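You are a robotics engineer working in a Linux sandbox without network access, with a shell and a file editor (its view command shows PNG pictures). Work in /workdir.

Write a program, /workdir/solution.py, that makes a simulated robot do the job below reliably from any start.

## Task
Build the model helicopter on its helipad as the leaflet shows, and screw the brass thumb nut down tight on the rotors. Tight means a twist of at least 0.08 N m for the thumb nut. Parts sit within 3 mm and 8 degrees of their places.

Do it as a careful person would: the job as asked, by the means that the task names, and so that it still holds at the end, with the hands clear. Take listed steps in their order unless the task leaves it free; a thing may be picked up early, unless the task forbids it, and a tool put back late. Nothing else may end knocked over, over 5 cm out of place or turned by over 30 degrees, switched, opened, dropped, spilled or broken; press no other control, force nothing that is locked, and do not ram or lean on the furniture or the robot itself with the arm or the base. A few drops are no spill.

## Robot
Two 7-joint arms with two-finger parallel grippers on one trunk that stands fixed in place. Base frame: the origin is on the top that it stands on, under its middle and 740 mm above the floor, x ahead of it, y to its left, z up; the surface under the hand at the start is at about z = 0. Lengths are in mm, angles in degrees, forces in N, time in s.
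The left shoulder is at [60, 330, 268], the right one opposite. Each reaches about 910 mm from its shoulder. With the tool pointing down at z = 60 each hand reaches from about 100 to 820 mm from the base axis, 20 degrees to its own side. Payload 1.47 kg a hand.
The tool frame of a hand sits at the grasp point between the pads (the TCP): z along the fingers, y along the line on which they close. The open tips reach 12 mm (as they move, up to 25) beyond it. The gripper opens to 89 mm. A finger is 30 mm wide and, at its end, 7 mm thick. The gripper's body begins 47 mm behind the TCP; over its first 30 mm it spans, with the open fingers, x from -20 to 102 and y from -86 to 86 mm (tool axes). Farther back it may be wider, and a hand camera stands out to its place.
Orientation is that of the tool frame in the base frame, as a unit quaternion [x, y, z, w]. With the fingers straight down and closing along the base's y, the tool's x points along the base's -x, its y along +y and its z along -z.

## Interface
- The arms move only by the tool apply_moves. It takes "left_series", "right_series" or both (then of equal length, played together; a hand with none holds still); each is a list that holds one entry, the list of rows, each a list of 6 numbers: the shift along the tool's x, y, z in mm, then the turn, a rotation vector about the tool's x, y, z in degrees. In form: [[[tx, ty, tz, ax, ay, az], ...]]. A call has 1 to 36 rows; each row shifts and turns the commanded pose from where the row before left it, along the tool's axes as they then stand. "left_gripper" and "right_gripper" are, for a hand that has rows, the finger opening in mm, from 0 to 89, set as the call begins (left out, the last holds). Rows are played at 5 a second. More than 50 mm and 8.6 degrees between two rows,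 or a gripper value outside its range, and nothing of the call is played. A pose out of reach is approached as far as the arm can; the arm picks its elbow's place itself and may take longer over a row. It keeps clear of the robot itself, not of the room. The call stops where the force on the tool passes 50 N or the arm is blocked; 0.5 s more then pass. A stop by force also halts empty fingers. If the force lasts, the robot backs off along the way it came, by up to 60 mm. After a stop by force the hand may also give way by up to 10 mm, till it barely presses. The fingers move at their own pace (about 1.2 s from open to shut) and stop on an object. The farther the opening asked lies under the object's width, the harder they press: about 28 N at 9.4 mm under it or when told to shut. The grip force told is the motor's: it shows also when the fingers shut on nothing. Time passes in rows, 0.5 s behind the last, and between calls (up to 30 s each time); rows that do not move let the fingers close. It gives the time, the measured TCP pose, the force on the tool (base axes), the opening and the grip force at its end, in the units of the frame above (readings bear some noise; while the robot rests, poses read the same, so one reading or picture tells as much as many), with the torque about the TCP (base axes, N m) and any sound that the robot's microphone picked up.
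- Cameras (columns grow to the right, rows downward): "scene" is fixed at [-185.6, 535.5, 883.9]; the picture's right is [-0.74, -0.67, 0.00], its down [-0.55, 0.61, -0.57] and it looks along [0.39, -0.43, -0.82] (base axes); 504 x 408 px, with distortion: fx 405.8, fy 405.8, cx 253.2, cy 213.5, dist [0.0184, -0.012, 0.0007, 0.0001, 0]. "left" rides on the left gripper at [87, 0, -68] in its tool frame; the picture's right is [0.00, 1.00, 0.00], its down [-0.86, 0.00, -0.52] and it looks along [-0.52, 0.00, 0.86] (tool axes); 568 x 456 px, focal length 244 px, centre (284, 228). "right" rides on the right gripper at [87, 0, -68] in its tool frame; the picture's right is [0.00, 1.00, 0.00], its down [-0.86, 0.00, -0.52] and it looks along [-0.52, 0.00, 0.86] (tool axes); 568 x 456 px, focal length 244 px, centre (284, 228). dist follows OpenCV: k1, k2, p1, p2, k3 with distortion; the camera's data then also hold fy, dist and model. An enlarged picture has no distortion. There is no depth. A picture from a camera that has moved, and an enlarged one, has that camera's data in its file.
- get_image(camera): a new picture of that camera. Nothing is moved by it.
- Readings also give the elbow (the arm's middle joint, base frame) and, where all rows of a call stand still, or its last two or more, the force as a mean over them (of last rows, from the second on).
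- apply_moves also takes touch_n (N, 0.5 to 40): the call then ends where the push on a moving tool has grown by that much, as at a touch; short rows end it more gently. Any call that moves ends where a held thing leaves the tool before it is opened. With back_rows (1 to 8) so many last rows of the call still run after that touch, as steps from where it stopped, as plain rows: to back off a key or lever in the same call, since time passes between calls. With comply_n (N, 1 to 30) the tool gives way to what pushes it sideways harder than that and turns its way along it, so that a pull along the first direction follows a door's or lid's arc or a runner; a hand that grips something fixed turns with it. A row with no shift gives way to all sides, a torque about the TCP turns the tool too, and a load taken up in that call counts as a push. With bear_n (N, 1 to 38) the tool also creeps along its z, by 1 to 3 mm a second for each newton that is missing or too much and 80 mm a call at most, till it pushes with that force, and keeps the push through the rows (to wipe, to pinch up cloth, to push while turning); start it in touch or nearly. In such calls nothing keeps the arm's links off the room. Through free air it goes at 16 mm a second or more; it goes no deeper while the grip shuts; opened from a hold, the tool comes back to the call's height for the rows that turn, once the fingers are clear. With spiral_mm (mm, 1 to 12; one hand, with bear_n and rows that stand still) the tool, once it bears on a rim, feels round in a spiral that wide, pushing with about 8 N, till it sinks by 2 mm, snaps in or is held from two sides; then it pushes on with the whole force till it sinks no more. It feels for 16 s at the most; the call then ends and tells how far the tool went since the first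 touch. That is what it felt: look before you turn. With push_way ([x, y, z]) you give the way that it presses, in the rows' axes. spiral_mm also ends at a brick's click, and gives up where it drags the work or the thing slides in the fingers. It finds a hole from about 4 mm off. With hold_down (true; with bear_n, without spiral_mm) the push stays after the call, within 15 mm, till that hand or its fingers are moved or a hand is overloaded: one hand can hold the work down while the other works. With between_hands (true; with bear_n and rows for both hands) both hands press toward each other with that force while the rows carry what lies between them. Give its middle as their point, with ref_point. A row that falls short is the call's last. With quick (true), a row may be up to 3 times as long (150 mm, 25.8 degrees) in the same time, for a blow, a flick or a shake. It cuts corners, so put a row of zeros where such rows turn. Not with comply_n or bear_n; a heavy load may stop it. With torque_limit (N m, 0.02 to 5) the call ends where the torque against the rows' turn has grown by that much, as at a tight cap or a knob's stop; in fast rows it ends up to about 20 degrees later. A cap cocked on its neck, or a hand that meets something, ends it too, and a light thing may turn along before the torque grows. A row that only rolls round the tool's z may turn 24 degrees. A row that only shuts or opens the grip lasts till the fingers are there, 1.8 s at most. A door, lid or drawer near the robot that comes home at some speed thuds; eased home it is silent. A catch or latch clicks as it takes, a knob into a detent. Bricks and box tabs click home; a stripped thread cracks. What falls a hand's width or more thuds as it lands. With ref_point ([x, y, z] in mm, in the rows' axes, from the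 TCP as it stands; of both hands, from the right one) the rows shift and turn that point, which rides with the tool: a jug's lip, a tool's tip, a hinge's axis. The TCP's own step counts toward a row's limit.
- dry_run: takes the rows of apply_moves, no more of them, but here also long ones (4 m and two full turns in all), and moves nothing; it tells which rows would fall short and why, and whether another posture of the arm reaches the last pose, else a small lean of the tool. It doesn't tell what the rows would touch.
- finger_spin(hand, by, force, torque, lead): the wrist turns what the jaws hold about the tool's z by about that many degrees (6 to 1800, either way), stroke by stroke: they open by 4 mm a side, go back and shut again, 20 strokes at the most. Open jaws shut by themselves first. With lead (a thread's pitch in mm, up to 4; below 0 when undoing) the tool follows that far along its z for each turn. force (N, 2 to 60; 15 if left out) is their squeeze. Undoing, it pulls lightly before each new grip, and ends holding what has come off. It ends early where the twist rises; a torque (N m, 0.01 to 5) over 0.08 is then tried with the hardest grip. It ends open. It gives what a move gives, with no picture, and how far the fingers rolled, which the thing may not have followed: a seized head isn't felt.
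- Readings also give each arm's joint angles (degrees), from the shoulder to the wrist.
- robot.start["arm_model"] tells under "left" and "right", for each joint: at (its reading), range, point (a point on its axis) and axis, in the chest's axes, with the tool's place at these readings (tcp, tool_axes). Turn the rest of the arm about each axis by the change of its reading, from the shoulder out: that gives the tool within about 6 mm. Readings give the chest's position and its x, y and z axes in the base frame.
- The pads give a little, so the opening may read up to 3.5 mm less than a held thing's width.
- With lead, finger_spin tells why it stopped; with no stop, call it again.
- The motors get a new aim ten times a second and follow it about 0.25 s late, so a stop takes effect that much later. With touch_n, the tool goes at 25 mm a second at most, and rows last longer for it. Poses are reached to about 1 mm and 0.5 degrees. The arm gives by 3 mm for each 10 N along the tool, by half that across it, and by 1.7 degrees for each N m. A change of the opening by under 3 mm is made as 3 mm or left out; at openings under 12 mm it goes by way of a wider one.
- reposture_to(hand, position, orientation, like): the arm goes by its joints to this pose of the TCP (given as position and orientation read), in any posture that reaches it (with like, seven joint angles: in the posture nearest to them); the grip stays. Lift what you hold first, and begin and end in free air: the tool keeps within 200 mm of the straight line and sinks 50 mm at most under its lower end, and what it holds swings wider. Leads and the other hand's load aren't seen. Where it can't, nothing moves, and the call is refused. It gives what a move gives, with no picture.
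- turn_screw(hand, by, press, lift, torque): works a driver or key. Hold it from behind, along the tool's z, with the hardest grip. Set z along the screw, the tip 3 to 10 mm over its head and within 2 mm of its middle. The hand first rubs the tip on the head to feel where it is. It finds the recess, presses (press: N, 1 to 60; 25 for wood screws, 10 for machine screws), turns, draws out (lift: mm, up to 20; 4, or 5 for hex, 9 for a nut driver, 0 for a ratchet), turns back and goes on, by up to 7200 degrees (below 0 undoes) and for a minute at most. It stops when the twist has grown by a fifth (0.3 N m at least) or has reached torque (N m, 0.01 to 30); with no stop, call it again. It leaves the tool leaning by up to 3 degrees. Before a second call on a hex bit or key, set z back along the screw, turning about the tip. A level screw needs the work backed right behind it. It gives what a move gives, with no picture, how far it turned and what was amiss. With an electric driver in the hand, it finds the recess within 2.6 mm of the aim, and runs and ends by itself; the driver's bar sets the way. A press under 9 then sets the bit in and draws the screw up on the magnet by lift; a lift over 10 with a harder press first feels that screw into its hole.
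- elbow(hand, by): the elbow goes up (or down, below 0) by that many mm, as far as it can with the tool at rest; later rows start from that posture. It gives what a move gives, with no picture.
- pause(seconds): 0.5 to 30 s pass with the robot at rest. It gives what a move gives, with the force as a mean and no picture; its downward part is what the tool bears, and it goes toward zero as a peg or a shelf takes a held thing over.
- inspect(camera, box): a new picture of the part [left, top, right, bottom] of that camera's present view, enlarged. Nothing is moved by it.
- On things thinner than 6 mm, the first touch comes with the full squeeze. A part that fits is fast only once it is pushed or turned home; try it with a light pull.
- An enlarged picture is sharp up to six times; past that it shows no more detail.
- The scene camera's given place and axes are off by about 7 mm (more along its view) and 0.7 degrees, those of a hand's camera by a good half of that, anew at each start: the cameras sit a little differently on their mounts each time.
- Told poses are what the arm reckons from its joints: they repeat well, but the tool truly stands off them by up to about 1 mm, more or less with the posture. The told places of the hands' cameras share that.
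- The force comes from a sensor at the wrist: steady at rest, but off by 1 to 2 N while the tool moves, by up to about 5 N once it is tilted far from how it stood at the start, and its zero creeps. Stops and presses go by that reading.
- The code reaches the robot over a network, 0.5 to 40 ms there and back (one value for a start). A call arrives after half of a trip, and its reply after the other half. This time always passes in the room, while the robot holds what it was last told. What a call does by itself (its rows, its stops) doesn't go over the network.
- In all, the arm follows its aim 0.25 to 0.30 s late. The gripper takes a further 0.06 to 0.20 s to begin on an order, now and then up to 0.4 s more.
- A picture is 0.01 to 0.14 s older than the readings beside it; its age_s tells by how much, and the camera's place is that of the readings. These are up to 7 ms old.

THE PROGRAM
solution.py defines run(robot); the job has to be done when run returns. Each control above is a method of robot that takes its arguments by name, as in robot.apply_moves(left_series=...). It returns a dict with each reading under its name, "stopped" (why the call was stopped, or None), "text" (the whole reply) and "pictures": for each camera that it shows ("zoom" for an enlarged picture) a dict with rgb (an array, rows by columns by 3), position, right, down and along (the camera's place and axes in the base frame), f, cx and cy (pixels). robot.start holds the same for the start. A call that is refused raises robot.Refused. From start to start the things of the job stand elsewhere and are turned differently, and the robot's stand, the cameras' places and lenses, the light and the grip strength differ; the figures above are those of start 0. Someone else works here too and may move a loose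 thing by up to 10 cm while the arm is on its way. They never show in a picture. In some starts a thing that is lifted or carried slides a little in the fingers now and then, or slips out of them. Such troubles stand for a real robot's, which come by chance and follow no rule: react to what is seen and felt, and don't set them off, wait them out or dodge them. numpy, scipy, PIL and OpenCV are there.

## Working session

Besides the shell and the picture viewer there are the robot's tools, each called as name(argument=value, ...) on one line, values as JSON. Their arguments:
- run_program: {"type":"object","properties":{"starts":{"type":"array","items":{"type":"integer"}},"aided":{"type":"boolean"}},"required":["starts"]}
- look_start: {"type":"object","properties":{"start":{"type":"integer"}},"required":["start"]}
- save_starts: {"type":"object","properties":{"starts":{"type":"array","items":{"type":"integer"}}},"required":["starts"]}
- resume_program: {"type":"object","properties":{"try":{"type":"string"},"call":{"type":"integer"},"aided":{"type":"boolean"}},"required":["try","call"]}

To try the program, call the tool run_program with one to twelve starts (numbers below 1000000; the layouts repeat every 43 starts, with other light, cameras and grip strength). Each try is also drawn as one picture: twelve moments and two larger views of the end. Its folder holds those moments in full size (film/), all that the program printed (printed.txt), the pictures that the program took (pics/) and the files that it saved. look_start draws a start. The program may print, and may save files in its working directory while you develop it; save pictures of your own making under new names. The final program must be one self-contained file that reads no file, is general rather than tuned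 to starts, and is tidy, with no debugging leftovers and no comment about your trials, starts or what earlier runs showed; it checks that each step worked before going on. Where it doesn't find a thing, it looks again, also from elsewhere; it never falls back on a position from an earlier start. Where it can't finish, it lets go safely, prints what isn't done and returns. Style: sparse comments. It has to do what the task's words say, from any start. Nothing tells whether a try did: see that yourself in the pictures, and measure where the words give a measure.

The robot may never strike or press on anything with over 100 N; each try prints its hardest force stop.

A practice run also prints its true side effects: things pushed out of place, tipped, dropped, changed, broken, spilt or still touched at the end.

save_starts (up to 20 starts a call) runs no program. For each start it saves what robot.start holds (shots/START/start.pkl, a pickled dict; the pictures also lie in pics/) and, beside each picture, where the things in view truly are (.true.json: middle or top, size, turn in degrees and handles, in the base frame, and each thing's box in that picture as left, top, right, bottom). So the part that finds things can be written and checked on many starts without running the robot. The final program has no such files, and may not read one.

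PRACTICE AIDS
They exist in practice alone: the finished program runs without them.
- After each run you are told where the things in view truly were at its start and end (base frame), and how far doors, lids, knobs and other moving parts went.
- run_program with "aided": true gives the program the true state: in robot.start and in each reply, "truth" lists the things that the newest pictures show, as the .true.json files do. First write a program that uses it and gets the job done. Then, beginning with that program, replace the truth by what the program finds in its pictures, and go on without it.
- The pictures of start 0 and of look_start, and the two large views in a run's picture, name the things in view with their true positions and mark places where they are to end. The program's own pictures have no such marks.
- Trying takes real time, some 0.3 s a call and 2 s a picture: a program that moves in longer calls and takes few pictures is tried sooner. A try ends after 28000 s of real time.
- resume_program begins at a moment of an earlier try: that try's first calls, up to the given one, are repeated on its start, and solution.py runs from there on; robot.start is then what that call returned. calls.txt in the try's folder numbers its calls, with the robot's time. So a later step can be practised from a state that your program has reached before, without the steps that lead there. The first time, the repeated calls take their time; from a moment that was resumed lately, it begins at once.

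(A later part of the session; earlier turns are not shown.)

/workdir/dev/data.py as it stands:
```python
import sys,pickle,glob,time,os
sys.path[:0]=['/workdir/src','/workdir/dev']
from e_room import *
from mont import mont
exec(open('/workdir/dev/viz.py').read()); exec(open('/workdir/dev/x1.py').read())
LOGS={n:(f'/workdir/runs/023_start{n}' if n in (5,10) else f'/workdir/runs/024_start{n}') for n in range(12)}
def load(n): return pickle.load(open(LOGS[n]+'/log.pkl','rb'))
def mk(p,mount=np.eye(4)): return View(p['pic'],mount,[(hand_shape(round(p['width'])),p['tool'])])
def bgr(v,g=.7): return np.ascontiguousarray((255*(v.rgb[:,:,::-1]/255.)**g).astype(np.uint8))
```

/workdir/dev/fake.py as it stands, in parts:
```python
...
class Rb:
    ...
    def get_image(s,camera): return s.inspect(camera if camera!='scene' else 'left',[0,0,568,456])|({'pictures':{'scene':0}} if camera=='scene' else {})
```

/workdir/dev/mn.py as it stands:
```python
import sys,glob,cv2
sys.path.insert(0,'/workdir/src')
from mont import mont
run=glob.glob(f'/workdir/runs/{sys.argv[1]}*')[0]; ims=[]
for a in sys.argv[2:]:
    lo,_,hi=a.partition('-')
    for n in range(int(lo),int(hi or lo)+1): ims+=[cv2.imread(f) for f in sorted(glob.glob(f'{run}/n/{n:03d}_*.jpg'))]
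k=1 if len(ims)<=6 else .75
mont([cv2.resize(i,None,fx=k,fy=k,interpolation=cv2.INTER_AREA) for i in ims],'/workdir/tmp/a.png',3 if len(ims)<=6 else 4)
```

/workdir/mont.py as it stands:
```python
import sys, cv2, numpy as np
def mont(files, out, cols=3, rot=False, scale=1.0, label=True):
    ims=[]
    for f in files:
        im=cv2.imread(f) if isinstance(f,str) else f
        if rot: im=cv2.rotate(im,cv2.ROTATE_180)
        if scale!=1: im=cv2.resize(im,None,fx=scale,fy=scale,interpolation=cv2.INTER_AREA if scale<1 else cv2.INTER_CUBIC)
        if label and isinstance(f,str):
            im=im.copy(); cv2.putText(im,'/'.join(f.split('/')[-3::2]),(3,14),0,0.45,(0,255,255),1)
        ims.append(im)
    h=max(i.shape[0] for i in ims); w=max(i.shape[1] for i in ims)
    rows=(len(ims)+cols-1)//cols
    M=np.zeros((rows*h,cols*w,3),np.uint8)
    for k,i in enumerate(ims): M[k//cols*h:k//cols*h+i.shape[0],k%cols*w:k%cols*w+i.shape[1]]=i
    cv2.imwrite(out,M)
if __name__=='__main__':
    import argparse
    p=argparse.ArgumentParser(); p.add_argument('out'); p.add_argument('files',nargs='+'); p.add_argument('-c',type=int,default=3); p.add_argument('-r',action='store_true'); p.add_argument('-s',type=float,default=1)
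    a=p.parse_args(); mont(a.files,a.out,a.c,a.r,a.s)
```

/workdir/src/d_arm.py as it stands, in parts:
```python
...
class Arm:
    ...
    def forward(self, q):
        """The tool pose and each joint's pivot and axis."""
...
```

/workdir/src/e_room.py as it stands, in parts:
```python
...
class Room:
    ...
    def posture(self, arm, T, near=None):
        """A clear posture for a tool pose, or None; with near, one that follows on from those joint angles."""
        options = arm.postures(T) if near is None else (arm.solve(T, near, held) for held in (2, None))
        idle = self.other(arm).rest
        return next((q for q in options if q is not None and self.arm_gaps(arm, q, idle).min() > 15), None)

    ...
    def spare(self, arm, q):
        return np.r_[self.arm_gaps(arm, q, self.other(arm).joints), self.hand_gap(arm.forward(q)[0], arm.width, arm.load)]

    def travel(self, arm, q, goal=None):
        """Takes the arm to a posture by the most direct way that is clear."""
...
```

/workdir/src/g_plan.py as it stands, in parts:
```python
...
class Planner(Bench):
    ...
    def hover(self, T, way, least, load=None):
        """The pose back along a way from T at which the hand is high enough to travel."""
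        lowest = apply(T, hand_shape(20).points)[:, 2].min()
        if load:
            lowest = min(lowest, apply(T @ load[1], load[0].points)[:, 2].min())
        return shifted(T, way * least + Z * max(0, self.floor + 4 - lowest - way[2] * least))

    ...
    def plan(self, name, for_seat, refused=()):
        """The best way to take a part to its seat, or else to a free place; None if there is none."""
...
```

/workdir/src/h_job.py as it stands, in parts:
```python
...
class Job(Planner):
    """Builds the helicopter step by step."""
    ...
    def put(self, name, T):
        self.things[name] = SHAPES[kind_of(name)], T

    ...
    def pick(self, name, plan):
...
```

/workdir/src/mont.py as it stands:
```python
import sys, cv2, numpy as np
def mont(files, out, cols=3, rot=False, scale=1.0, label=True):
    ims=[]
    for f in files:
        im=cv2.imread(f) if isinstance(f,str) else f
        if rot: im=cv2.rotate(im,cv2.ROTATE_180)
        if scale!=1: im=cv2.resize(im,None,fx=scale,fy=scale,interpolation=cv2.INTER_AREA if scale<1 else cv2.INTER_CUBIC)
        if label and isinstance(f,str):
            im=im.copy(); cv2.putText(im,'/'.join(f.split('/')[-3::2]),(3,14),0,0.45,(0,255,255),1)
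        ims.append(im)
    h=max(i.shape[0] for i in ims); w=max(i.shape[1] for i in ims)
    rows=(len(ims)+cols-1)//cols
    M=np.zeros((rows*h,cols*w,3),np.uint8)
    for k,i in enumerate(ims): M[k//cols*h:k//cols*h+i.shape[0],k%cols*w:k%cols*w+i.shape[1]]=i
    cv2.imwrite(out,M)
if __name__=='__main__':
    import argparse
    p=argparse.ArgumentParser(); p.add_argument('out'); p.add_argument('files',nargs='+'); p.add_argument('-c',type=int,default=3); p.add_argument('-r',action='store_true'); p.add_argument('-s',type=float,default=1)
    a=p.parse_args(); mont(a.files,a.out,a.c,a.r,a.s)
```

```bash
cd /workdir; awk '/checkpoint cabin/{exit} 1' runs/027_start8/log.txt | cut -c1-170 | head -70; grep -n "force on the tool passed" -B8 -A6 runs/027_start8/log.txt | cut -c1-170 | tail -20
```

```text
{'rotor': 1.06, 'second rotor': 1.02, 'cabin': 1.06, 'boom': 1.15, 'gear': 0.93, 'cowl': 1.07, 'canopy': 1.08, 'fin': 1.05, 'nut': 1.14, 'spacer': 1.06} [222.  -37.2   7.
checkpoint helipad 58.9 cpu 18
#1 examine gear s0.82 c0.58 n880 [0.79, 0.84] at [147.8 246.1  15. ] tilt 9
== gear seat r c92/56 w6+16 lean 9>0 s8 d1.5 at [149.  246.1   7.6] 79.7
#2 follow gear s0.73 c0.59 n443 d[-1.4 -1.2  0. ] r[0.  0.  0.3]
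#3 follow gear s0.55 c0.39 n403 d[-0.3  0.4  0. ] r[0.  0.  0.1]
grip gear [ 0.2 -0.1 -0.1] 6.1 6
#4 gripped gear s0.50 c0.40 n391 d[-0.9  0.4  0. ] r[ 0.4 -0.7  0.2]
#5 SLID 0.27 gear s0.39 c0.36 n395 d[-3.2 -1.  -3.6] r[ 1.1 -0.1 -0.2]
!! the gear isn't seen in the fingers as it should be
!! the right arm was stopped: stopped (right hand): the held thing left the tool; the commanded pose is now the measured one
#6 examine gear s0.89 c0.00 n64 [0.92, 0.49] at [488.5 -16.1   9.6] tilt 3
!! no way to take hold of the gear
#7 examine gear s0.95 c0.05 n57 [0.97, 0.0] at [488.2 -14.2   7.5] tilt 0
!! no way to take hold of the gear
#8 examine gear s0.47 c0.60 n77 [0.42, 0.54] at [510.2 -16.4  36.7] tilt 38
#9 examine gear s0.87 c0.57 n823 [0.87, 0.87] at [418.8 -62.1  12.8] tilt 9
== gear seat l c28/2 w54+16 lean 9>0 s0 d4.5 at [417.6 -62.    5.4] 213.5
#10 follow gear s0.79 c0.70 n428 d[-0.3  0.2 -0. ] r[ 0.   0.  -0.5]
#11 follow gear s0.68 c0.78 n383 d[ 0.2 -0.3 -0. ] r[ 0.   0.  -0.4]
grip gear [0.1 0.7 0. ] 53.9 54
#12 gripped gear s0.62 c0.80 n410 d[ 0.2  0.4 -0.4] r[0.7 1.3 0.4]
#13 SLID 0.70 gear s0.78 c0.37 n411 d[ 1.7  0.1 -1.4] r[-0.3 -1.  -0.3]
#14 pad  s0.88 c0.00 n900 d[ 1.7  0.1 -0.4] r[-0.2  0.1  0. ]
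#15 held gear s0.73 c0.45 n411 d[0.3 0.2 0. ] r[-0.1 -0.1 -0.1]
#16 pad  s0.84 c0.00 n1751 [0.88, 0.78] d[ 0.4 -0.   0.1] r[-0.1  0.1 -0. ]
 try 0 [ 0.2 -0.4 -0.4]
  lower 0.8 [-0.1  0.   0.7] [0.1 0.8] stopped in row 9
#17 pad  s0.86 c0.00 n1151 d[-0.4  0.1 -0.6] r[ 0.1 -0.   0. ]
#18 sits 0.49 0.39 gear s0.76 c0.00 n425 d[-0.2  0.3 -0.1] r[ 0.   0.1 -0.2]
checkpoint gear 251.2 cpu 77
== cabin seat r c26/15 w44+16 lean 10>10 s-0 d11.2 at [272.3 264.3   8. ] 251.2
#19 follow cabin s0.85 c0.54 n490 d[ 0.8 -1.4  0. ] r[-0.  -0.   0.4]
#20 follow cabin s0.73 c0.42 n453 d[ 0.2 -0.5  0. ] r[ 0. -0.  0.]
grip cabin [-0.1 -0.7 -0.3] 44.1 44
#21 gripped cabin s0.72 c0.29 n385 d[ 0.3 -0.6  0.5] r[-0.3 -0.5 -0.1]
#22 SLID 0.54 cabin s0.83 c0.31 n376 d[-1.   0.1 -1.9] r[0.1 4.8 0. ]
#23 pad  s0.86 c0.00 n391 d[-1.2 -1.2  2.1] r[ 0.1 -0.2  0.4]
#24 held cabin s0.80 c0.30 n376 d[-0.2 -0.4 -0.1] r[0.  0.1 0.1]
#25 pad  s0.85 c0.00 n700 [0.86, 0.82] d[ 0.1  0.1 -0.1] r[0.  0.1 0. ]
 try 0 [-0.   0.1 -0. ]
  lower 0.9 [0.  0.  0.3] [-0.2  0.1] stopped in row 6
#26 pad  s0.91 c0.00 n351 d[ 0.1 -0.1  0.1] r[-0.  0.  0.]
#27 sits 0.44 0.38 cabin s0.89 c0.00 n405 d[0.4 0.  0.6] r[ 0.   0.4 -0. ]
60-#37 examine canopy s0.86 c0.71 n537 [0.89, 0.84] at [ 187.1 -431.    17.5] tilt 14
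61-== canopy ASIDE r c53/26 w34+16 lean 33>15 s-4 d4.5 at [ 187.  -428.1    5.3] 320.4
62-#38 follow canopy s0.81 c0.72 n224 d[0.3 1.6 0. ] r[ 0.   0.  -0.3]
63-#39 follow canopy s0.73 c0.71 n202 d[0.2 1.8 0. ] r[ 0. -0. -2.]
64-grip canopy [ 0.5 -0.6 -0.4] 33.9 34
65-#40 gripped canopy s0.81 c0.56 n191 d[-1.7  0.6  1.1] r[0.4 0.  0.2]
66-#41 examine canopy s0.85 c0.70 n476 [0.85, 0.85] at [259.8 272.2  20.5] tilt 0
67-== canopy seat l c50/1 w42+16 lean 0>0 s0 d4.5 at [259.8 272.2   8. ] 361.0
68:!! the left arm was stopped: stopped (left hand): the force on the tool passed its limit at 50 N (the readings are from after the stop); the commanded pose is now the 
69-#42 examine canopy s0.80 c0.67 n503 [0.81, 0.8] at [259.5 272.9  20.5] tilt 0
70-== canopy seat l c50/1 w42+16 lean 0>0 s0 d4.5 at [259.5 272.9   8. ] 374.4
71-#43 follow canopy s0.77 c0.74 n261 d[ 3.   0.1 -0. ] r[ 0.  -0.  -0.1]
72-#44 follow canopy s0.75 c0.65 n260 d[ 0.1 -0.1 -0. ] r[ 0.  -0.  -0.2]
73-grip canopy [ 0.1 -0.2 -0.1] 41.2 41.5
74-#45 gripped canopy s0.74 c0.60 n257 d[-0.1  0.6 -0.3] r[0.3 0.8 0.6]
```

```bash
cd /workdir; python dev/mn.py 027_start8 3-8; cp tmp/a.png tmp/b.png; python dev/mn.py 027_start0 6-9; grep -n "36[0-9]\.[0-9]" runs/027_start8/calls.txt | cut -c1-330 | head -12; head -3 runs/027_start8/calls.txt | cut -c1-300
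```

```text
226:226 361.0 s reposture_to
227:227 361.0 s inspect
228:228 364.4 s reposture_to
229:229 365.8 s reposture_to
230:230 367.5 s reposture_to
231:231 368.7 s reposture_to
1 2.3 s reposture_to
2 4.6 s reposture_to
3 5.9 s reposture_to
```

View /workdir/tmp/b.png

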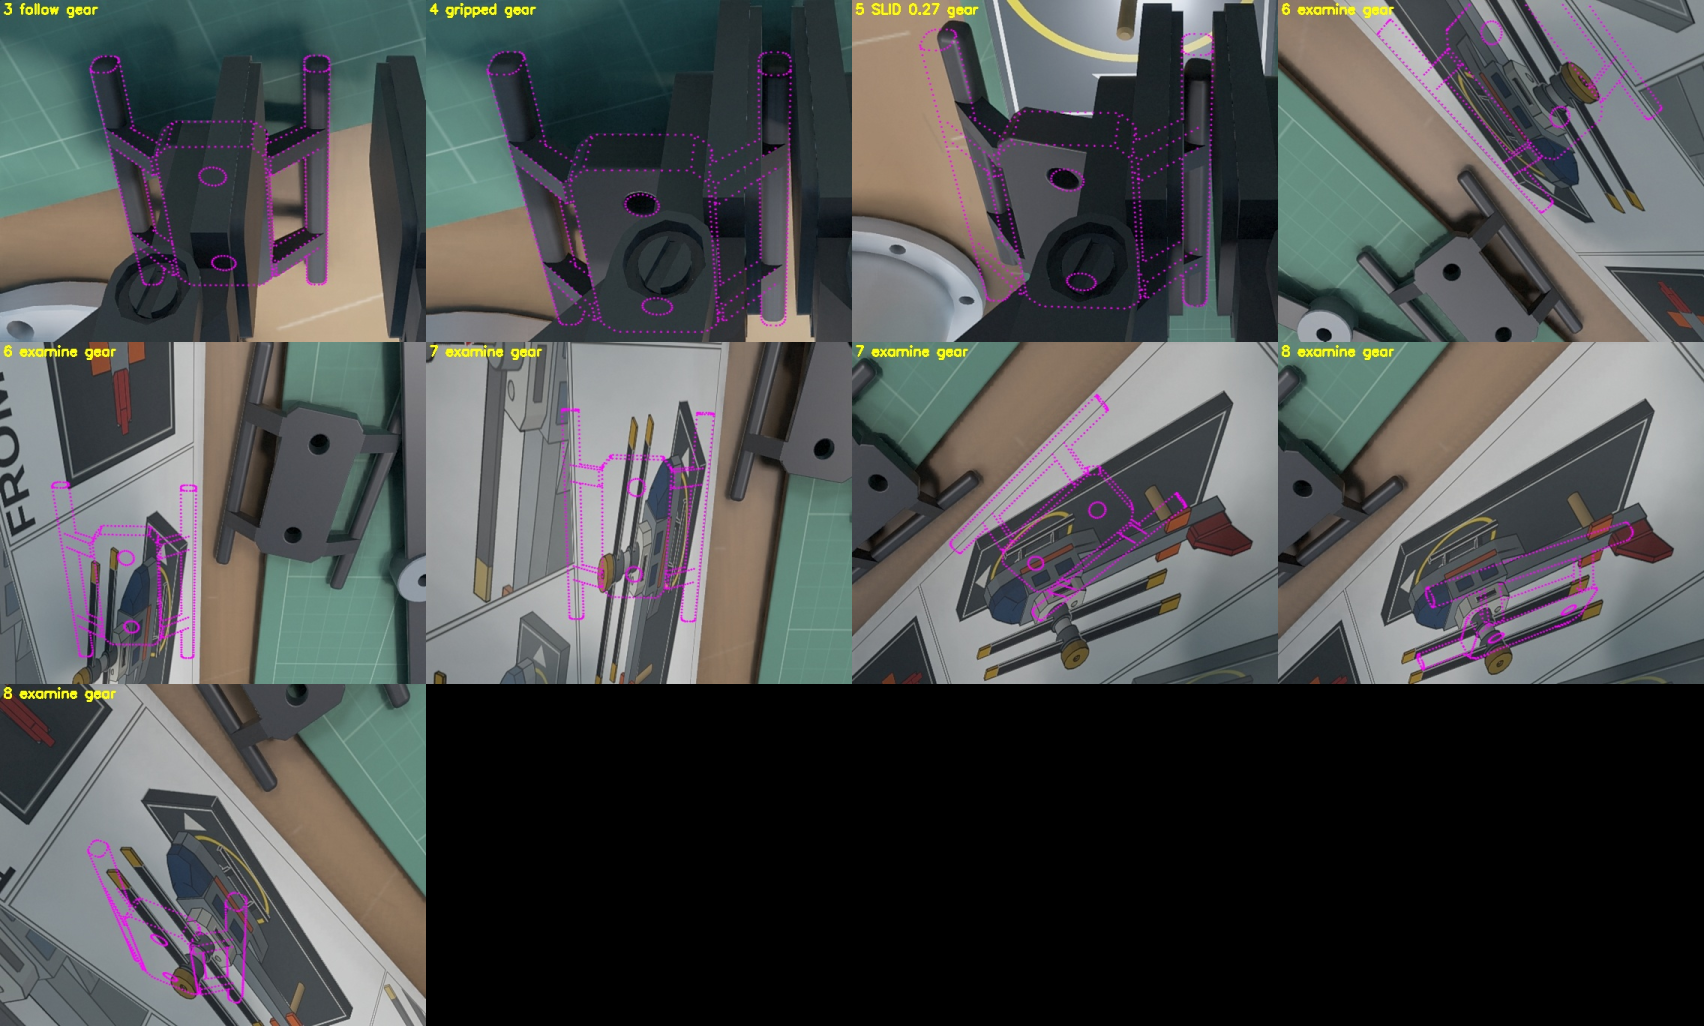

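View /workdir/tmp/a.png

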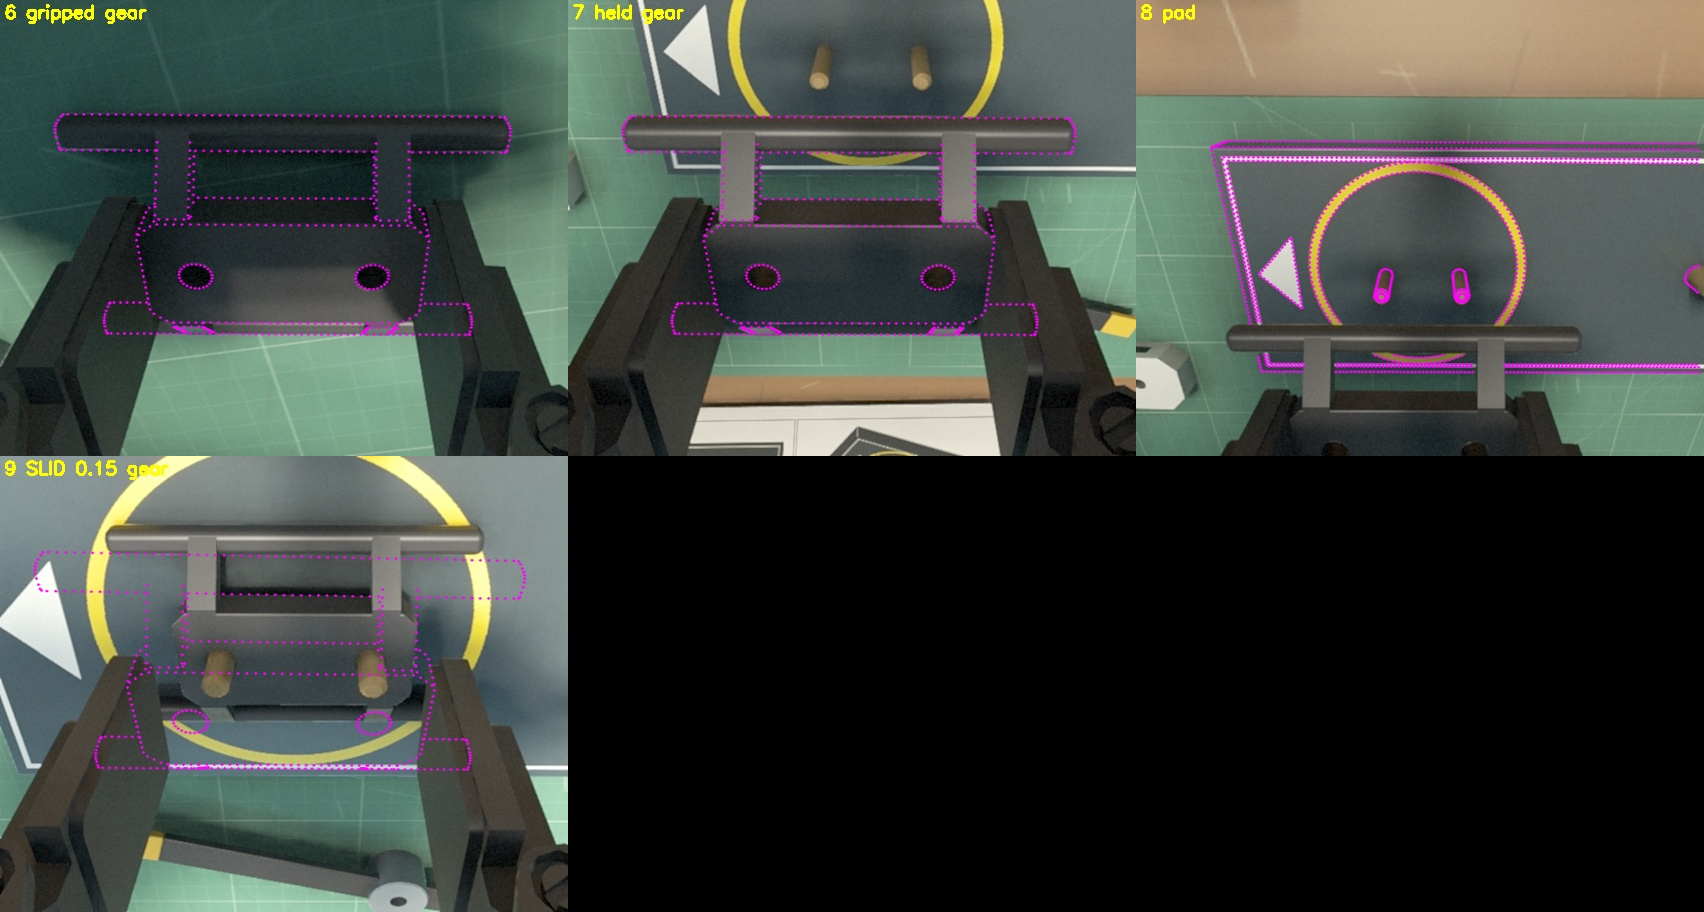

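```bash
cd /workdir; sed -n 220,240p runs/027_start8/calls.txt; ls runs/027_start8/film; cat runs/027_start8/printed.txt | cut -c1-400; cat tmp/plan1.py; cat dev/fake.py; cat dev/res.py
```

```text
220 354.6 s apply_moves
221 355.6 s apply_moves
222 357.2 s apply_moves
223 358.1 s apply_moves
224 359.3 s reposture_to
225 359.4 s inspect
226 361.0 s reposture_to
227 361.0 s inspect
228 364.4 s reposture_to
229 365.8 s reposture_to
230 367.5 s reposture_to
231 368.7 s reposture_to
232 370.6 s reposture_to
233 372.3 s reposture_to
234 372.3 s inspect
235 374.4 s reposture_to
236 374.5 s inspect
237 378.2 s reposture_to
238 379.7 s reposture_to
239 381.2 s reposture_to
240 382.8 s reposture_to
00_0s.png
01_30s.png
02_59s.png
03_105s.png
04_133s.png
05_191s.png
06_260s.png
07_331s.png
08_410s.png
09_510s.png
10_629s.png
11_810s.png
the gear isn't seen in the fingers as it should be; trying again
the right arm was stopped: stopped (right hand): the held thing left the tool; the commanded pose is now the m; trying again
no way to take hold of the gear; trying again
no way to take hold of the gear; trying again
the left arm was stopped: stopped (left hand): the force on the tool passed its limit at 50 N (the readings ar; trying again
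the left arm was stopped: stopped (left hand): the held thing left the tool; the commanded pose is now the mea; trying again
the rotor isn't where it was; trying again
the rotor didn't come up with the hand; trying again
import sys; sys.path.insert(0,'/workdir/dev')
from data import *
from g_plan import *
import fake
np.set_printoptions(precision=1,suppress=True,linewidth=200)
def state(n):
    M,th,w=pickle.load(open(f'tmp/st{n}.pkl','rb')); pl=Planner(fake.Rb(n)); pl.wall=w
    pl.things={k:(SHAPES[kind_of(k)],T) for k,T in th.items()}; return pl
def desc(pl,name,p,seat):
    h=p.hold; T=(pl.seat(name)@p.goal if seat else p.goal)@h.tool; tip=h.tool[:3,:3].T@(apply(h.tool,[0,0,fingertip(h.grip.width)])-h.grip.middle)
    q=pl.posture(p.arm,h.pick); q2=pl.posture(p.arm,T)
    return f"{p.arm.side[0]} c{p.cost:.0f}/{h.cost:.0f} w{h.grip.width:.0f}+{p.opening-round(h.grip.width)} lean {angle(h.pick[:3,2],-Z):.0f}>{angle(T[:3,2],-Z):.0f} s{tip[0]:.0f} d{tip[2]:.1f} {'F' if q is not None and q[5]<0 else ''}>{'F' if q2 is not None and q2[5]<0 else ''}"+('' if seat else f" tilt {angle(p.goal[:3,2],Z):.0f} drop {pl.clearance(pl.things[name][0],p.goal):.1f} at {p.goal[:2,3]}")
if __name__=='__main__':
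  for n in map(int,sys.argv[1:]):
    pl=state(n); print('--',n); quiet=[]
    for name in STEPS:
        t=time.time(); p=pl.plan(name,True); s=f'{name[-6:]:6s} '+(desc(pl,name,p,True) if p else 'none')+' t%.1f'%(time.time()-t)
        if not p or p.cost>110:
            t=time.time(); p2=pl.plan(name,False); s+=' | '+(desc(pl,name,p2,False) if p2 else 'NONE')+' t%.1f'%(time.time()-t)
        if not p or p.cost>50 or n==1: print(s)
        pl.things[name]=pl.things[name][0],pl.seat(name)
        if name=='cabin': pl.floor=62
import pickle,sys,json,numpy as np
sys.path[:0]=['/workdir/src','/workdir/dev']
from d_arm import *
class Rb:
    class Refused(Exception): pass
    def __init__(s,n):
        s.start=pickle.load(open(f'/workdir/shots/{n}/start.pkl','rb')); s.rd=dict(s.start); s.n=0
        s.start['truth']=[t for c in ('scene','left','right') for t in json.load(open(f'/workdir/shots/{n}/pics/000_{c}.true.json'))['things']]
        s.arms={k:Arm(s,k,s.rd) for k in ('left','right')}
    def put(s,side,q,T,dt):
        s.rd.update({f'{side}_joint angles':list(q),f'{side}_position':T[:3,3].tolist(),f'{side}_orientation':Rotation.from_matrix(T[:3,:3]).as_quat().tolist(),'stopped':None}); s.rd['clock']+=dt; s.n+=1
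        return dict(s.rd)
    def reposture_to(s,hand,position,orientation,like):
        return s.put(hand,like,pose(position,Rotation.from_quat(orientation).as_matrix()),.7+np.abs(s.arms[hand].joints-like).max()/50)
    def apply_moves(s,**k):
        side='left' if 'left_series' in k else 'right'; a=s.arms[side]; T=a.tool; q=a.joints
        for r in k[side+'_series'][0]:
            T=T@pose(r[:3],rot(r[3:])); q2=a.solve(T,q); q=q if q2 is None else q2
        if side+'_gripper' in k: s.rd[side+'_gripper_width']=k[side+'_gripper']
        return s.put(side,q,T,.5+.2*len(k[side+'_series'][0]))
    def inspect(s,camera,box):
        C=s.arms[camera].tool@CAMERA; k=568/(box[2]-box[0])
        p=dict(rgb=np.zeros((456,568,3),np.uint8),f=FOCAL*k,cx=(284-box[0])*k,cy=(228-box[1])*k,position=C[:3,3],right=C[:3,0],down=C[:3,1],along=C[:3,2])
        return dict(pictures={'zoom':p,camera:p})
    def get_image(s,camera): return s.inspect(camera if camera!='scene' else 'left',[0,0,568,456])|({'pictures':{'scene':0}} if camera=='scene' else {})
import sys,pickle,glob
run=glob.glob(f'/workdir/runs/{sys.argv[1]}*')[0]; p=f'{run}/cp_{sys.argv[2]}.pkl'; c=pickle.load(open(p,'rb'))['clock']
open('/workdir/dev/resume.txt','w').write(p)
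rows=[l.split() for l in open(run+'/calls.txt') if l[0].isdigit()]
print(run,c,[r[:4] for r in rows if abs(float(r[1])-c)<.3])
```

```bash
cd /workdir; cat > tmp/tr1.py <<'E'
import sys; sys.path[:0]=['/workdir/dev','/workdir/src']
import pickle,glob
from h_job import *
import fake
np.set_printoptions(precision=0,suppress=True,linewidth=200)
def job_at(run,n,start):
    d=pickle.load(open(glob.glob(f'/workdir/runs/{run}*')[0]+f'/n/{n:03d}.pkl','rb')); rb=fake.Rb(start); j=Job(rb); j.wall=d['wall']; j.built=d['built']
    for k,T in d['things'].items(): j.put(k,T)
    if d['name'] and d['pose'] is not None: j.put(d['name'],d['pose'])
    if 'cabin' in j.built: j.floor=62
    for a in j.arms: a.swing(a.rest)
    return j
if __name__=='__main__':
    j=job_at(sys.argv[1],int(sys.argv[2]),int(sys.argv[3])); name=sys.argv[4]; print('wall',j.wall)
    p=j.plan(name,True); arm=p.arm; top=j.hover(p.hold.pick,-p.hold.pick[:3,2],50); low=j.posture(arm,p.hold.pick); q=j.posture(arm,top,low); print(p.cost,arm.side,low,q,j.spare(arm,q))
    sw=arm.swing
    def swing(q,goal=None):
        a=arm.joints; print('leg',a,q)
        for s in np.linspace(0,1,13): x=a+(q-a)*s; print('  ',x,arm.forward(x)[0][:3,3],j.spare(arm,x))
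        sw(q,goal)
    arm.swing=swing
    t=time.time() if 0 else 0
    j.travel(arm,q,top)
E
ls shots | tr '\n' ' '; python tmp/tr1.py 027_start8 41 8 canopy; python tmp/tr1.py 027_start0 24 0 cabin 2>&1 | tail -3
```

```text
0 1 10 11 2 3 4 5 6 7 8 9 wall 545.2085793460359
50.08207014254594 left [  87.   10.  -78.  153. -158.  -27.   -7.] [ 124.   18. -119.  152. -155.  -40.  -12.] [458.  67. 154. 115. 154.  23.]
leg [ 25. -22.   0.  55.   0.  95.   0.] [ 135.   34. -141.  137. -159.  -72.  -13.]
   [ 25. -22.   0.  55.   0.  95.   0.] [333. 203. 797.] [305. 300. 182.  62. 381.  30.]
   [ 34. -17. -12.  62. -13.  81.  -1.] [453. 255. 778.] [361. 303. 201.  60. 376.  30.]
   [ 43. -13. -24.  69. -26.  67.  -2.] [548. 288. 750.] [386. 306. 217.  66. 373.  30.]
   [ 53.  -8. -35.  75. -40.  53.  -3.] [621. 293. 718.] [364. 308. 228.  81. 297.  30.]
   [ 62.  -3. -47.  82. -53.  39.  -4.] [674. 267. 680.] [344. 308. 230.  97. 228.  30.]
   [ 71.   1. -59.  89. -66.  25.  -5.] [704. 219. 628.] [339. 307. 225. 115. 174.  30.]
   [ 80.   6. -71.  96. -79.  11.  -7.] [709. 166. 556.] [355. 304. 217. 136. 139.  30.]
   [ 89.  10. -82. 103. -92.  -2.  -8.] [685. 125. 470.] [384. 299. 204. 158. 124.  30.]
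   [  99.   15.  -94.  109. -106.  -16.   -9.] [634. 113. 383.] [392. 280. 188. 150. 131.  30.]
   [ 108.   20. -106.  116. -119.  -30.  -10.] [559. 131. 310.] [396. 251. 169. 137. 158.  30.]
   [ 117.   24. -118.  123. -132.  -44.  -11.] [468. 172. 263.] [404. 226. 147. 125. 204.  30.]
   [ 126.   29. -129.  130. -145.  -58.  -12.] [366. 223. 244.] [419. 134. 123. 113. 221.  30.]
   [ 135.   34. -141.  137. -159.  -72.  -13.] [260. 272. 251.] [417.  50.  97. 103. 234.  23.]
leg [ 135.   34. -141.  137. -159.  -72.  -13.] [ 124.   18. -119.  152. -155.  -40.  -12.]
   [ 135.   34. -141.  137. -159.  -72.  -13.] [260. 272. 251.] [417.  50.  97. 103. 234.  23.]
   [ 134.   32. -139.  138. -158.  -69.  -13.] [263. 273. 236.] [419.  47. 102. 104. 219.  23.]
   [ 133.   31. -137.  139. -158.  -67.  -13.] [266. 274. 222.] [422.  44. 107. 105. 205.  25.]
   [ 133.   30. -136.  140. -158.  -64.  -13.] [268. 274. 208.] [425.  42. 112. 106. 191.  27.]
   [ 132.   29. -134.  142. -157.  -61.  -13.] [270. 275. 193.] [428.  42. 117. 107. 177.  28.]
   [ 131.   27. -132.  143. -157.  -59.  -13.] [270. 275. 179.] [431.  42. 122. 108. 177.  29.]
   [ 130.   26. -130.  144. -157.  -56.  -12.] [271. 275. 166.] [434.  43. 127. 109. 178.  29.]
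   [ 129.   25. -128.  145. -156.  -54.  -12.] [270. 275. 152.] [438.  46. 131. 110. 177.  29.]
   [ 128.   24. -127.  147. -156.  -51.  -12.] [269. 275. 139.] [442.  49. 136. 111. 166.  28.]
   [ 127.   22. -125.  148. -156.  -48.  -12.] [267. 275. 127.] [445.  52. 141. 112. 159.  26.]
   [ 126.   21. -123.  149. -155.  -46.  -12.] [265. 274. 114.] [450.  57. 145. 113. 155.  24.]
   [ 125.   20. -121.  151. -155.  -43.  -12.] [263. 273. 102.] [454.  62. 150. 114. 155.  23.]
   [ 124.   18. -119.  152. -155.  -40.  -12.] [260. 272.  91.] [458.  67. 154. 115. 154.  23.]
  File "/workdir/src/e_room.py", line 82, in travel
    raise Trouble(f"no clear way for the {arm.side} arm")
d_arm.Trouble: no clear way for the left arm
```

```bash
cd /workdir; cp solution.py tmp/sol_keep.py; cat > solution.py <<'E'
def run(robot):
    s=robot.start
    print(s['text'][:1200])
    for c in ('scene','left','right'): robot.get_image(camera=c)
E
```

```text
(no output)
```

resume_program(try="027_start8", call=231, aided=true)

```text
start 8: the program ran to its end; ended at 369 s after 3 calls; force stops 1, the hardest at 50 N; side effects: none; picture: runs/028_start8/film.png
truly, at the start (base frame, mm): helipad middle [223.0, -38.0, 37.0], turned -91.0 degrees; landing gear middle [149.0, 245.0, 15.0], turned 159.0 degrees; cabin middle [274.0, 264.0, 63.0], turned -91.0 degrees; canopy middle [188.0, -431.0, 18.0], turned 5.0 degrees; tail boom middle [395.0, 242.0, 21.0], turned 169.0 degrees; tail fin middle [298.0, -446.0, 17.0], turned -99.0 degrees; engine cowl middle [282.0, -280.0, 16.0], turned 64.0 degrees; rotor middle [399.0, -31.0, 15.0], turned 88.0 degrees; rotor middle [354.0, -279.0, 15.0], turned -91.0 degrees; rotor spacer middle [405.0, 118.0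, 14.0], turned 32.0 degrees; thumb nut middle [391.0, -317.0, 15.0], turned 5.0 degrees; helicopter leaflet middle [555.0, -28.0, 133.0], turned -91.0 degrees; helicopter project board middle [291.0, -38.0, 6.0], turned -91.0 degrees
truly, at the end (base frame, mm): helipad middle [223.0, -38.0, 37.0], turned -91.0 degrees; landing gear middle [223.0, -88.0, 34.0], turned -91.0 degrees; cabin middle [223.0, -91.0, 96.0], turned -91.0 degrees; canopy middle [262.0, 272.0, 21.0], turned -176.0 degrees; tail boom middle [224.0, 12.0, 77.0], turned -90.0 degrees; tail fin middle [298.0, -446.0, 17.0], turned -99.0 degrees; engine cowl middle [282.0, -280.0, 16.0], turned 64.0 degrees; rotor middle [358.0, -29.0, 15.0], turned 97.0 degrees; rotor middle [354.0, -279.0, 15.0], turned -91.0 degrees; rotor spacer middle [405.0, 118.0, 14.0], turned 32.0 degrees; thumb nut middle [391.0, -317.0, 15.0], turned 5.0 degrees
clock: 368.7
left_position: [673.6, 268.0, 681.3]
left_orientation: [0.747, -0.273, 0.488, -0.36]
left_ft_force: [-3.9, 0.5, 1.2]
left_ft_torque: [-0.02, -0.18, -0.04]
left_gripper_width: 64.4
left_finger_force: 1.1
left_joint angles: [45.6, -2.6, -32.0, 81.9, -50.9, 39.1, -5.7]
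left_elbow: [101.9, 326.9, 562.9]
right_position: [333.3, -202.1, 796.2]
right_orientation: [0.877, 0.195, 0.428, -0.095]
right_ft_force: [-0.4, 0.6, 0.0]
right_ft_torque: [-0.04, -0.03, -0.07]
right_gripper_width: 46.4
right_finger_force: 0.1
right_joint angles: [24.7, -22.2, 0.1, 55.4, 0.3, 94.8, -0.2]
right_elbow: [3.1, -356.0, 558.9]
chest position: [-0.0, 0.1, 267.9]
chest axes: [[1.0, 0.0, 0.0001], [0.0, 1.0, 0.0], [-0.0001, 0.0, 1.0]]
stops so far: 1, the hardest at 50 N
stopped (left hand): the force on the tool passed its limit at 50 N (the readings are from after the stop); the commanded pose is now the measured one
```

```bash
cd /workdir; cp tmp/sol_keep.py solution.py; ls runs/028_start8/pics; python - <<'E'
import sys,glob,cv2
sys.path.insert(0,'src')
from mont import mont
ims=[cv2.resize(cv2.imread(f),(850,684)) for f in sorted(glob.glob('runs/028_start8/pics/*.png'))[-3:] if 'right' not in f]
mont(ims,'tmp/a.png',2)
E
```

```text
264_scene.json
264_scene.png
265_left.json
265_left.png
266_right.json
266_right.png
```

View /workdir/tmp/a.png

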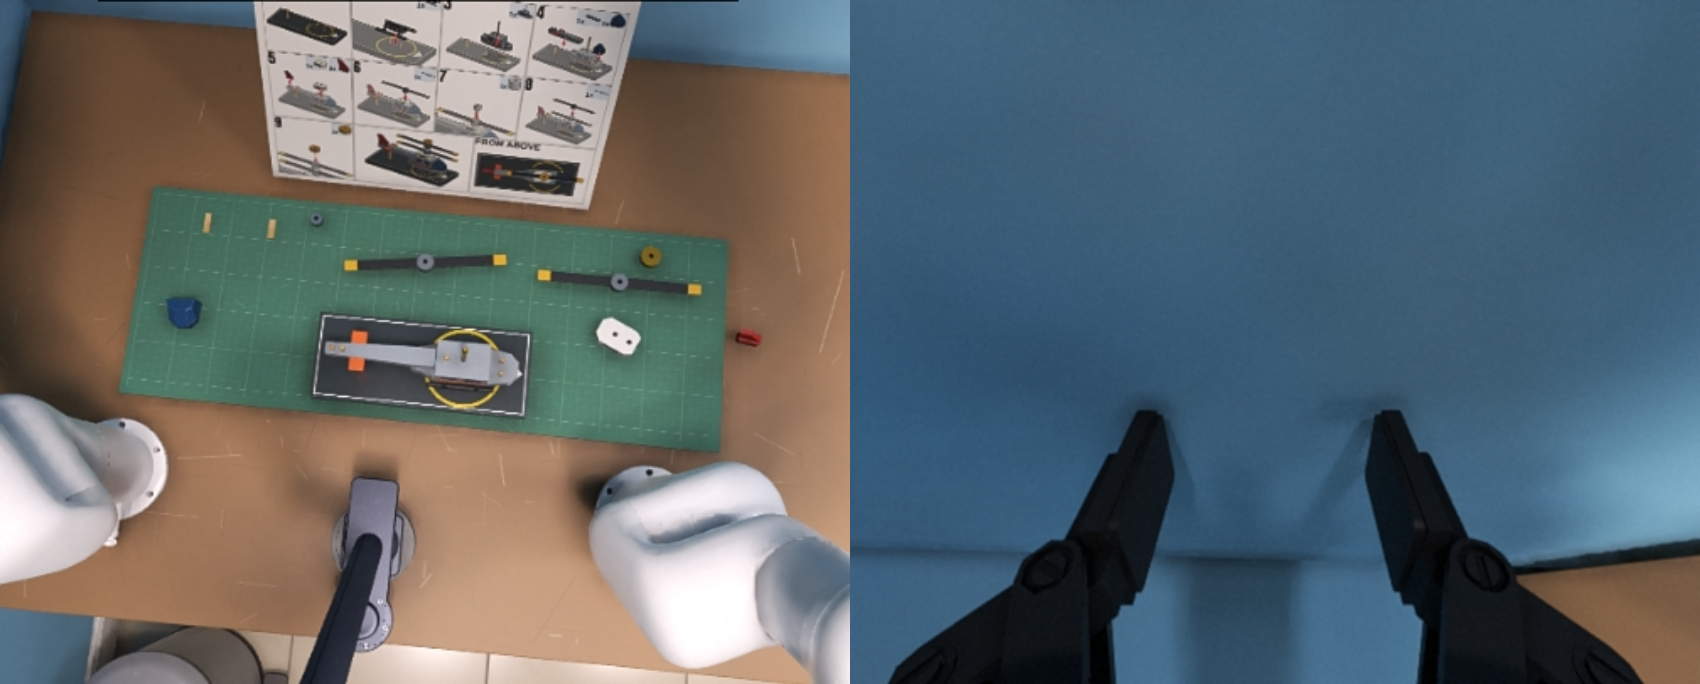

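```bash
cd /workdir; cat dev/data.py; cat tmp/find2.py | head -40; python - <<'E'
import sys,glob,cv2
sys.path.insert(0,'src')
from mont import mont
ims=[cv2.resize(cv2.imread(f'shots/{n}/pics/000_scene.png'),(425,342),interpolation=cv2.INTER_AREA) for n in range(12)]
mont(ims,'tmp/a.png',4)
E
```

```text
import sys,pickle,glob,time,os
sys.path[:0]=['/workdir/src','/workdir/dev']
from e_room import *
from mont import mont
exec(open('/workdir/dev/viz.py').read()); exec(open('/workdir/dev/x1.py').read())
LOGS={n:(f'/workdir/runs/023_start{n}' if n in (5,10) else f'/workdir/runs/024_start{n}') for n in range(12)}
def load(n): return pickle.load(open(LOGS[n]+'/log.pkl','rb'))
def mk(p,mount=np.eye(4)): return View(p['pic'],mount,[(hand_shape(round(p['width'])),p['tool'])])
def bgr(v,g=.7): return np.ascontiguousarray((255*(v.rgb[:,:,::-1]/255.)**g).astype(np.uint8))
import sys; sys.path.insert(0,'/workdir/dev')
from data import *
from f_find import *
import fake
np.set_printoptions(precision=2,suppress=True,linewidth=200)
N2={k.replace('rotor2','second rotor'):v for k,v in NAMES.items()}
def setup(n,say=print):
    L=load(n); Tr=L['truth']; be=Bench(fake.Rb(n)); be.panoramas=[mk(p) for p in L['pano']]
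    t0=time.time(); be.find_room(); f=be.spot('helipad',be.panoramas,be.on_table,False)[0]; be.things['helipad']=SHAPES['helipad'],f.pose
    say('--',n,'pad %.2f'%f.merit,end=' ')
    for a in be.arms:
        f=be.calibrate(a,[mk(p) for p in L['cal'] if p['side']==a.side]); say(np.array(f.supports),f.pose[:3,3],end=' ')
    be.panoramas=[mk(p,a.mount) for p,a in zip(L['pano'],be.arms)]; be.play=.7
    s=be.find_room(); b=Tr['helicopter project board']; t=Tr['helicopter leaflet']; B=be.things['board'][1]; F=be.things['leaflet'][1]
    say('\n   board',B[:2,3]-b['centre'][:2],'leaflet %.2f'%s,apply(F,[96.5,0,0])[:2]-t['centre'][:2],'%.1f'%(rotvec(F)[2]-t['yaw']-90),'wall %.0f'%(be.wall-B[1,3]),'t %.1f'%(time.time()-t0))
    return L,Tr,be
def show(name,f,fits,Tr,t0,dd=2.5,da=4):
    kind=kind_of(name); sh=SHAPES[kind]
    def near(f): return min([x for m,x in Tr.items() if m.rstrip('2')==NAMES[kind]],key=lambda x:np.linalg.norm(apply(f.pose,sh.middle)-x['centre']))
    x=near(f); d=apply(f.pose,sh.middle)-x['centre']; wrong=[r for r in fits if np.linalg.norm(apply(r.pose,sh.middle)-near(r)['centre'])>25]; riv=[r for r in fits if differ(kind,r.pose,f.pose)>15 and r not in wrong]
    yaw=(np.degrees(np.arctan2(f.pose[1,0],f.pose[0,0]))-x['yaw']+180)%360-180
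    if kind in('gear','rotor'): yaw=(yaw+90)%180-90
    if kind in ROUND: yaw=0
    bad=np.linalg.norm(d)>dd or abs(angle(f.pose[:3,2],Z)-x['tilt'])>da or abs(yaw)>da or f.merit<.88 or (wrong and wrong[0].merit>f.merit-.15) or (riv and riv[0].merit>f.merit-.08)
    if bad or '-v' in sys.argv: print(f'{name[-7:]:7s} m {f.merit:.2f} s {f.support:.2f} c {f.tint:.2f} d {np.round(d,1)} tilt {angle(f.pose[:3,2],Z):.0f}/{x["tilt"]} yaw {yaw:.0f}', 'wrong %.2f'%wrong[0].merit if wrong else '','rival %.2f'%riv[0].merit if riv else '','t %.1f'%(time.time()-t0))
ALL=('cabin','gear','boom','rotor','second rotor','cowl','canopy','fin','nut','spacer')
if __name__=='__main__':
  for n in [int(a) for a in sys.argv[1:] if a[0]!='-']:
    L,Tr,be=setup(n,lambda *a,**k:0); t0=time.time(); be.find_parts(ALL); print('--',n,'t %.0f'%(time.time()-t0))
    for name in ALL:
        if name not in be.things: print(name,'none'); continue
        show(name,be.last[name][0],be.last[name],Tr,time.time(),6,8)
    pickle.dump(([a.mount for a in be.arms],{k:v[1] for k,v in be.things.items()},be.wall),open(f'tmp/st{n}.pkl','wb'))
    print('  close'); be.play=.4
    for name in ALL:
        if name not in be.things: continue
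        t0=time.time(); k=kind_of(name); T=be.things[name][1]
        if k=='rotor': k=min(('rotor','rotor2'),key=lambda m:np.linalg.norm(Tr[m]['centre']-T[:3,3]))
        vs=[mk(p,be.arms[p['side']=='right'].mount) for p in L['close'][k]]
        f=be.measure(name,vs,T); show(name,be.last[name][0],be.last[name],Tr,t0,2,2.5)
```

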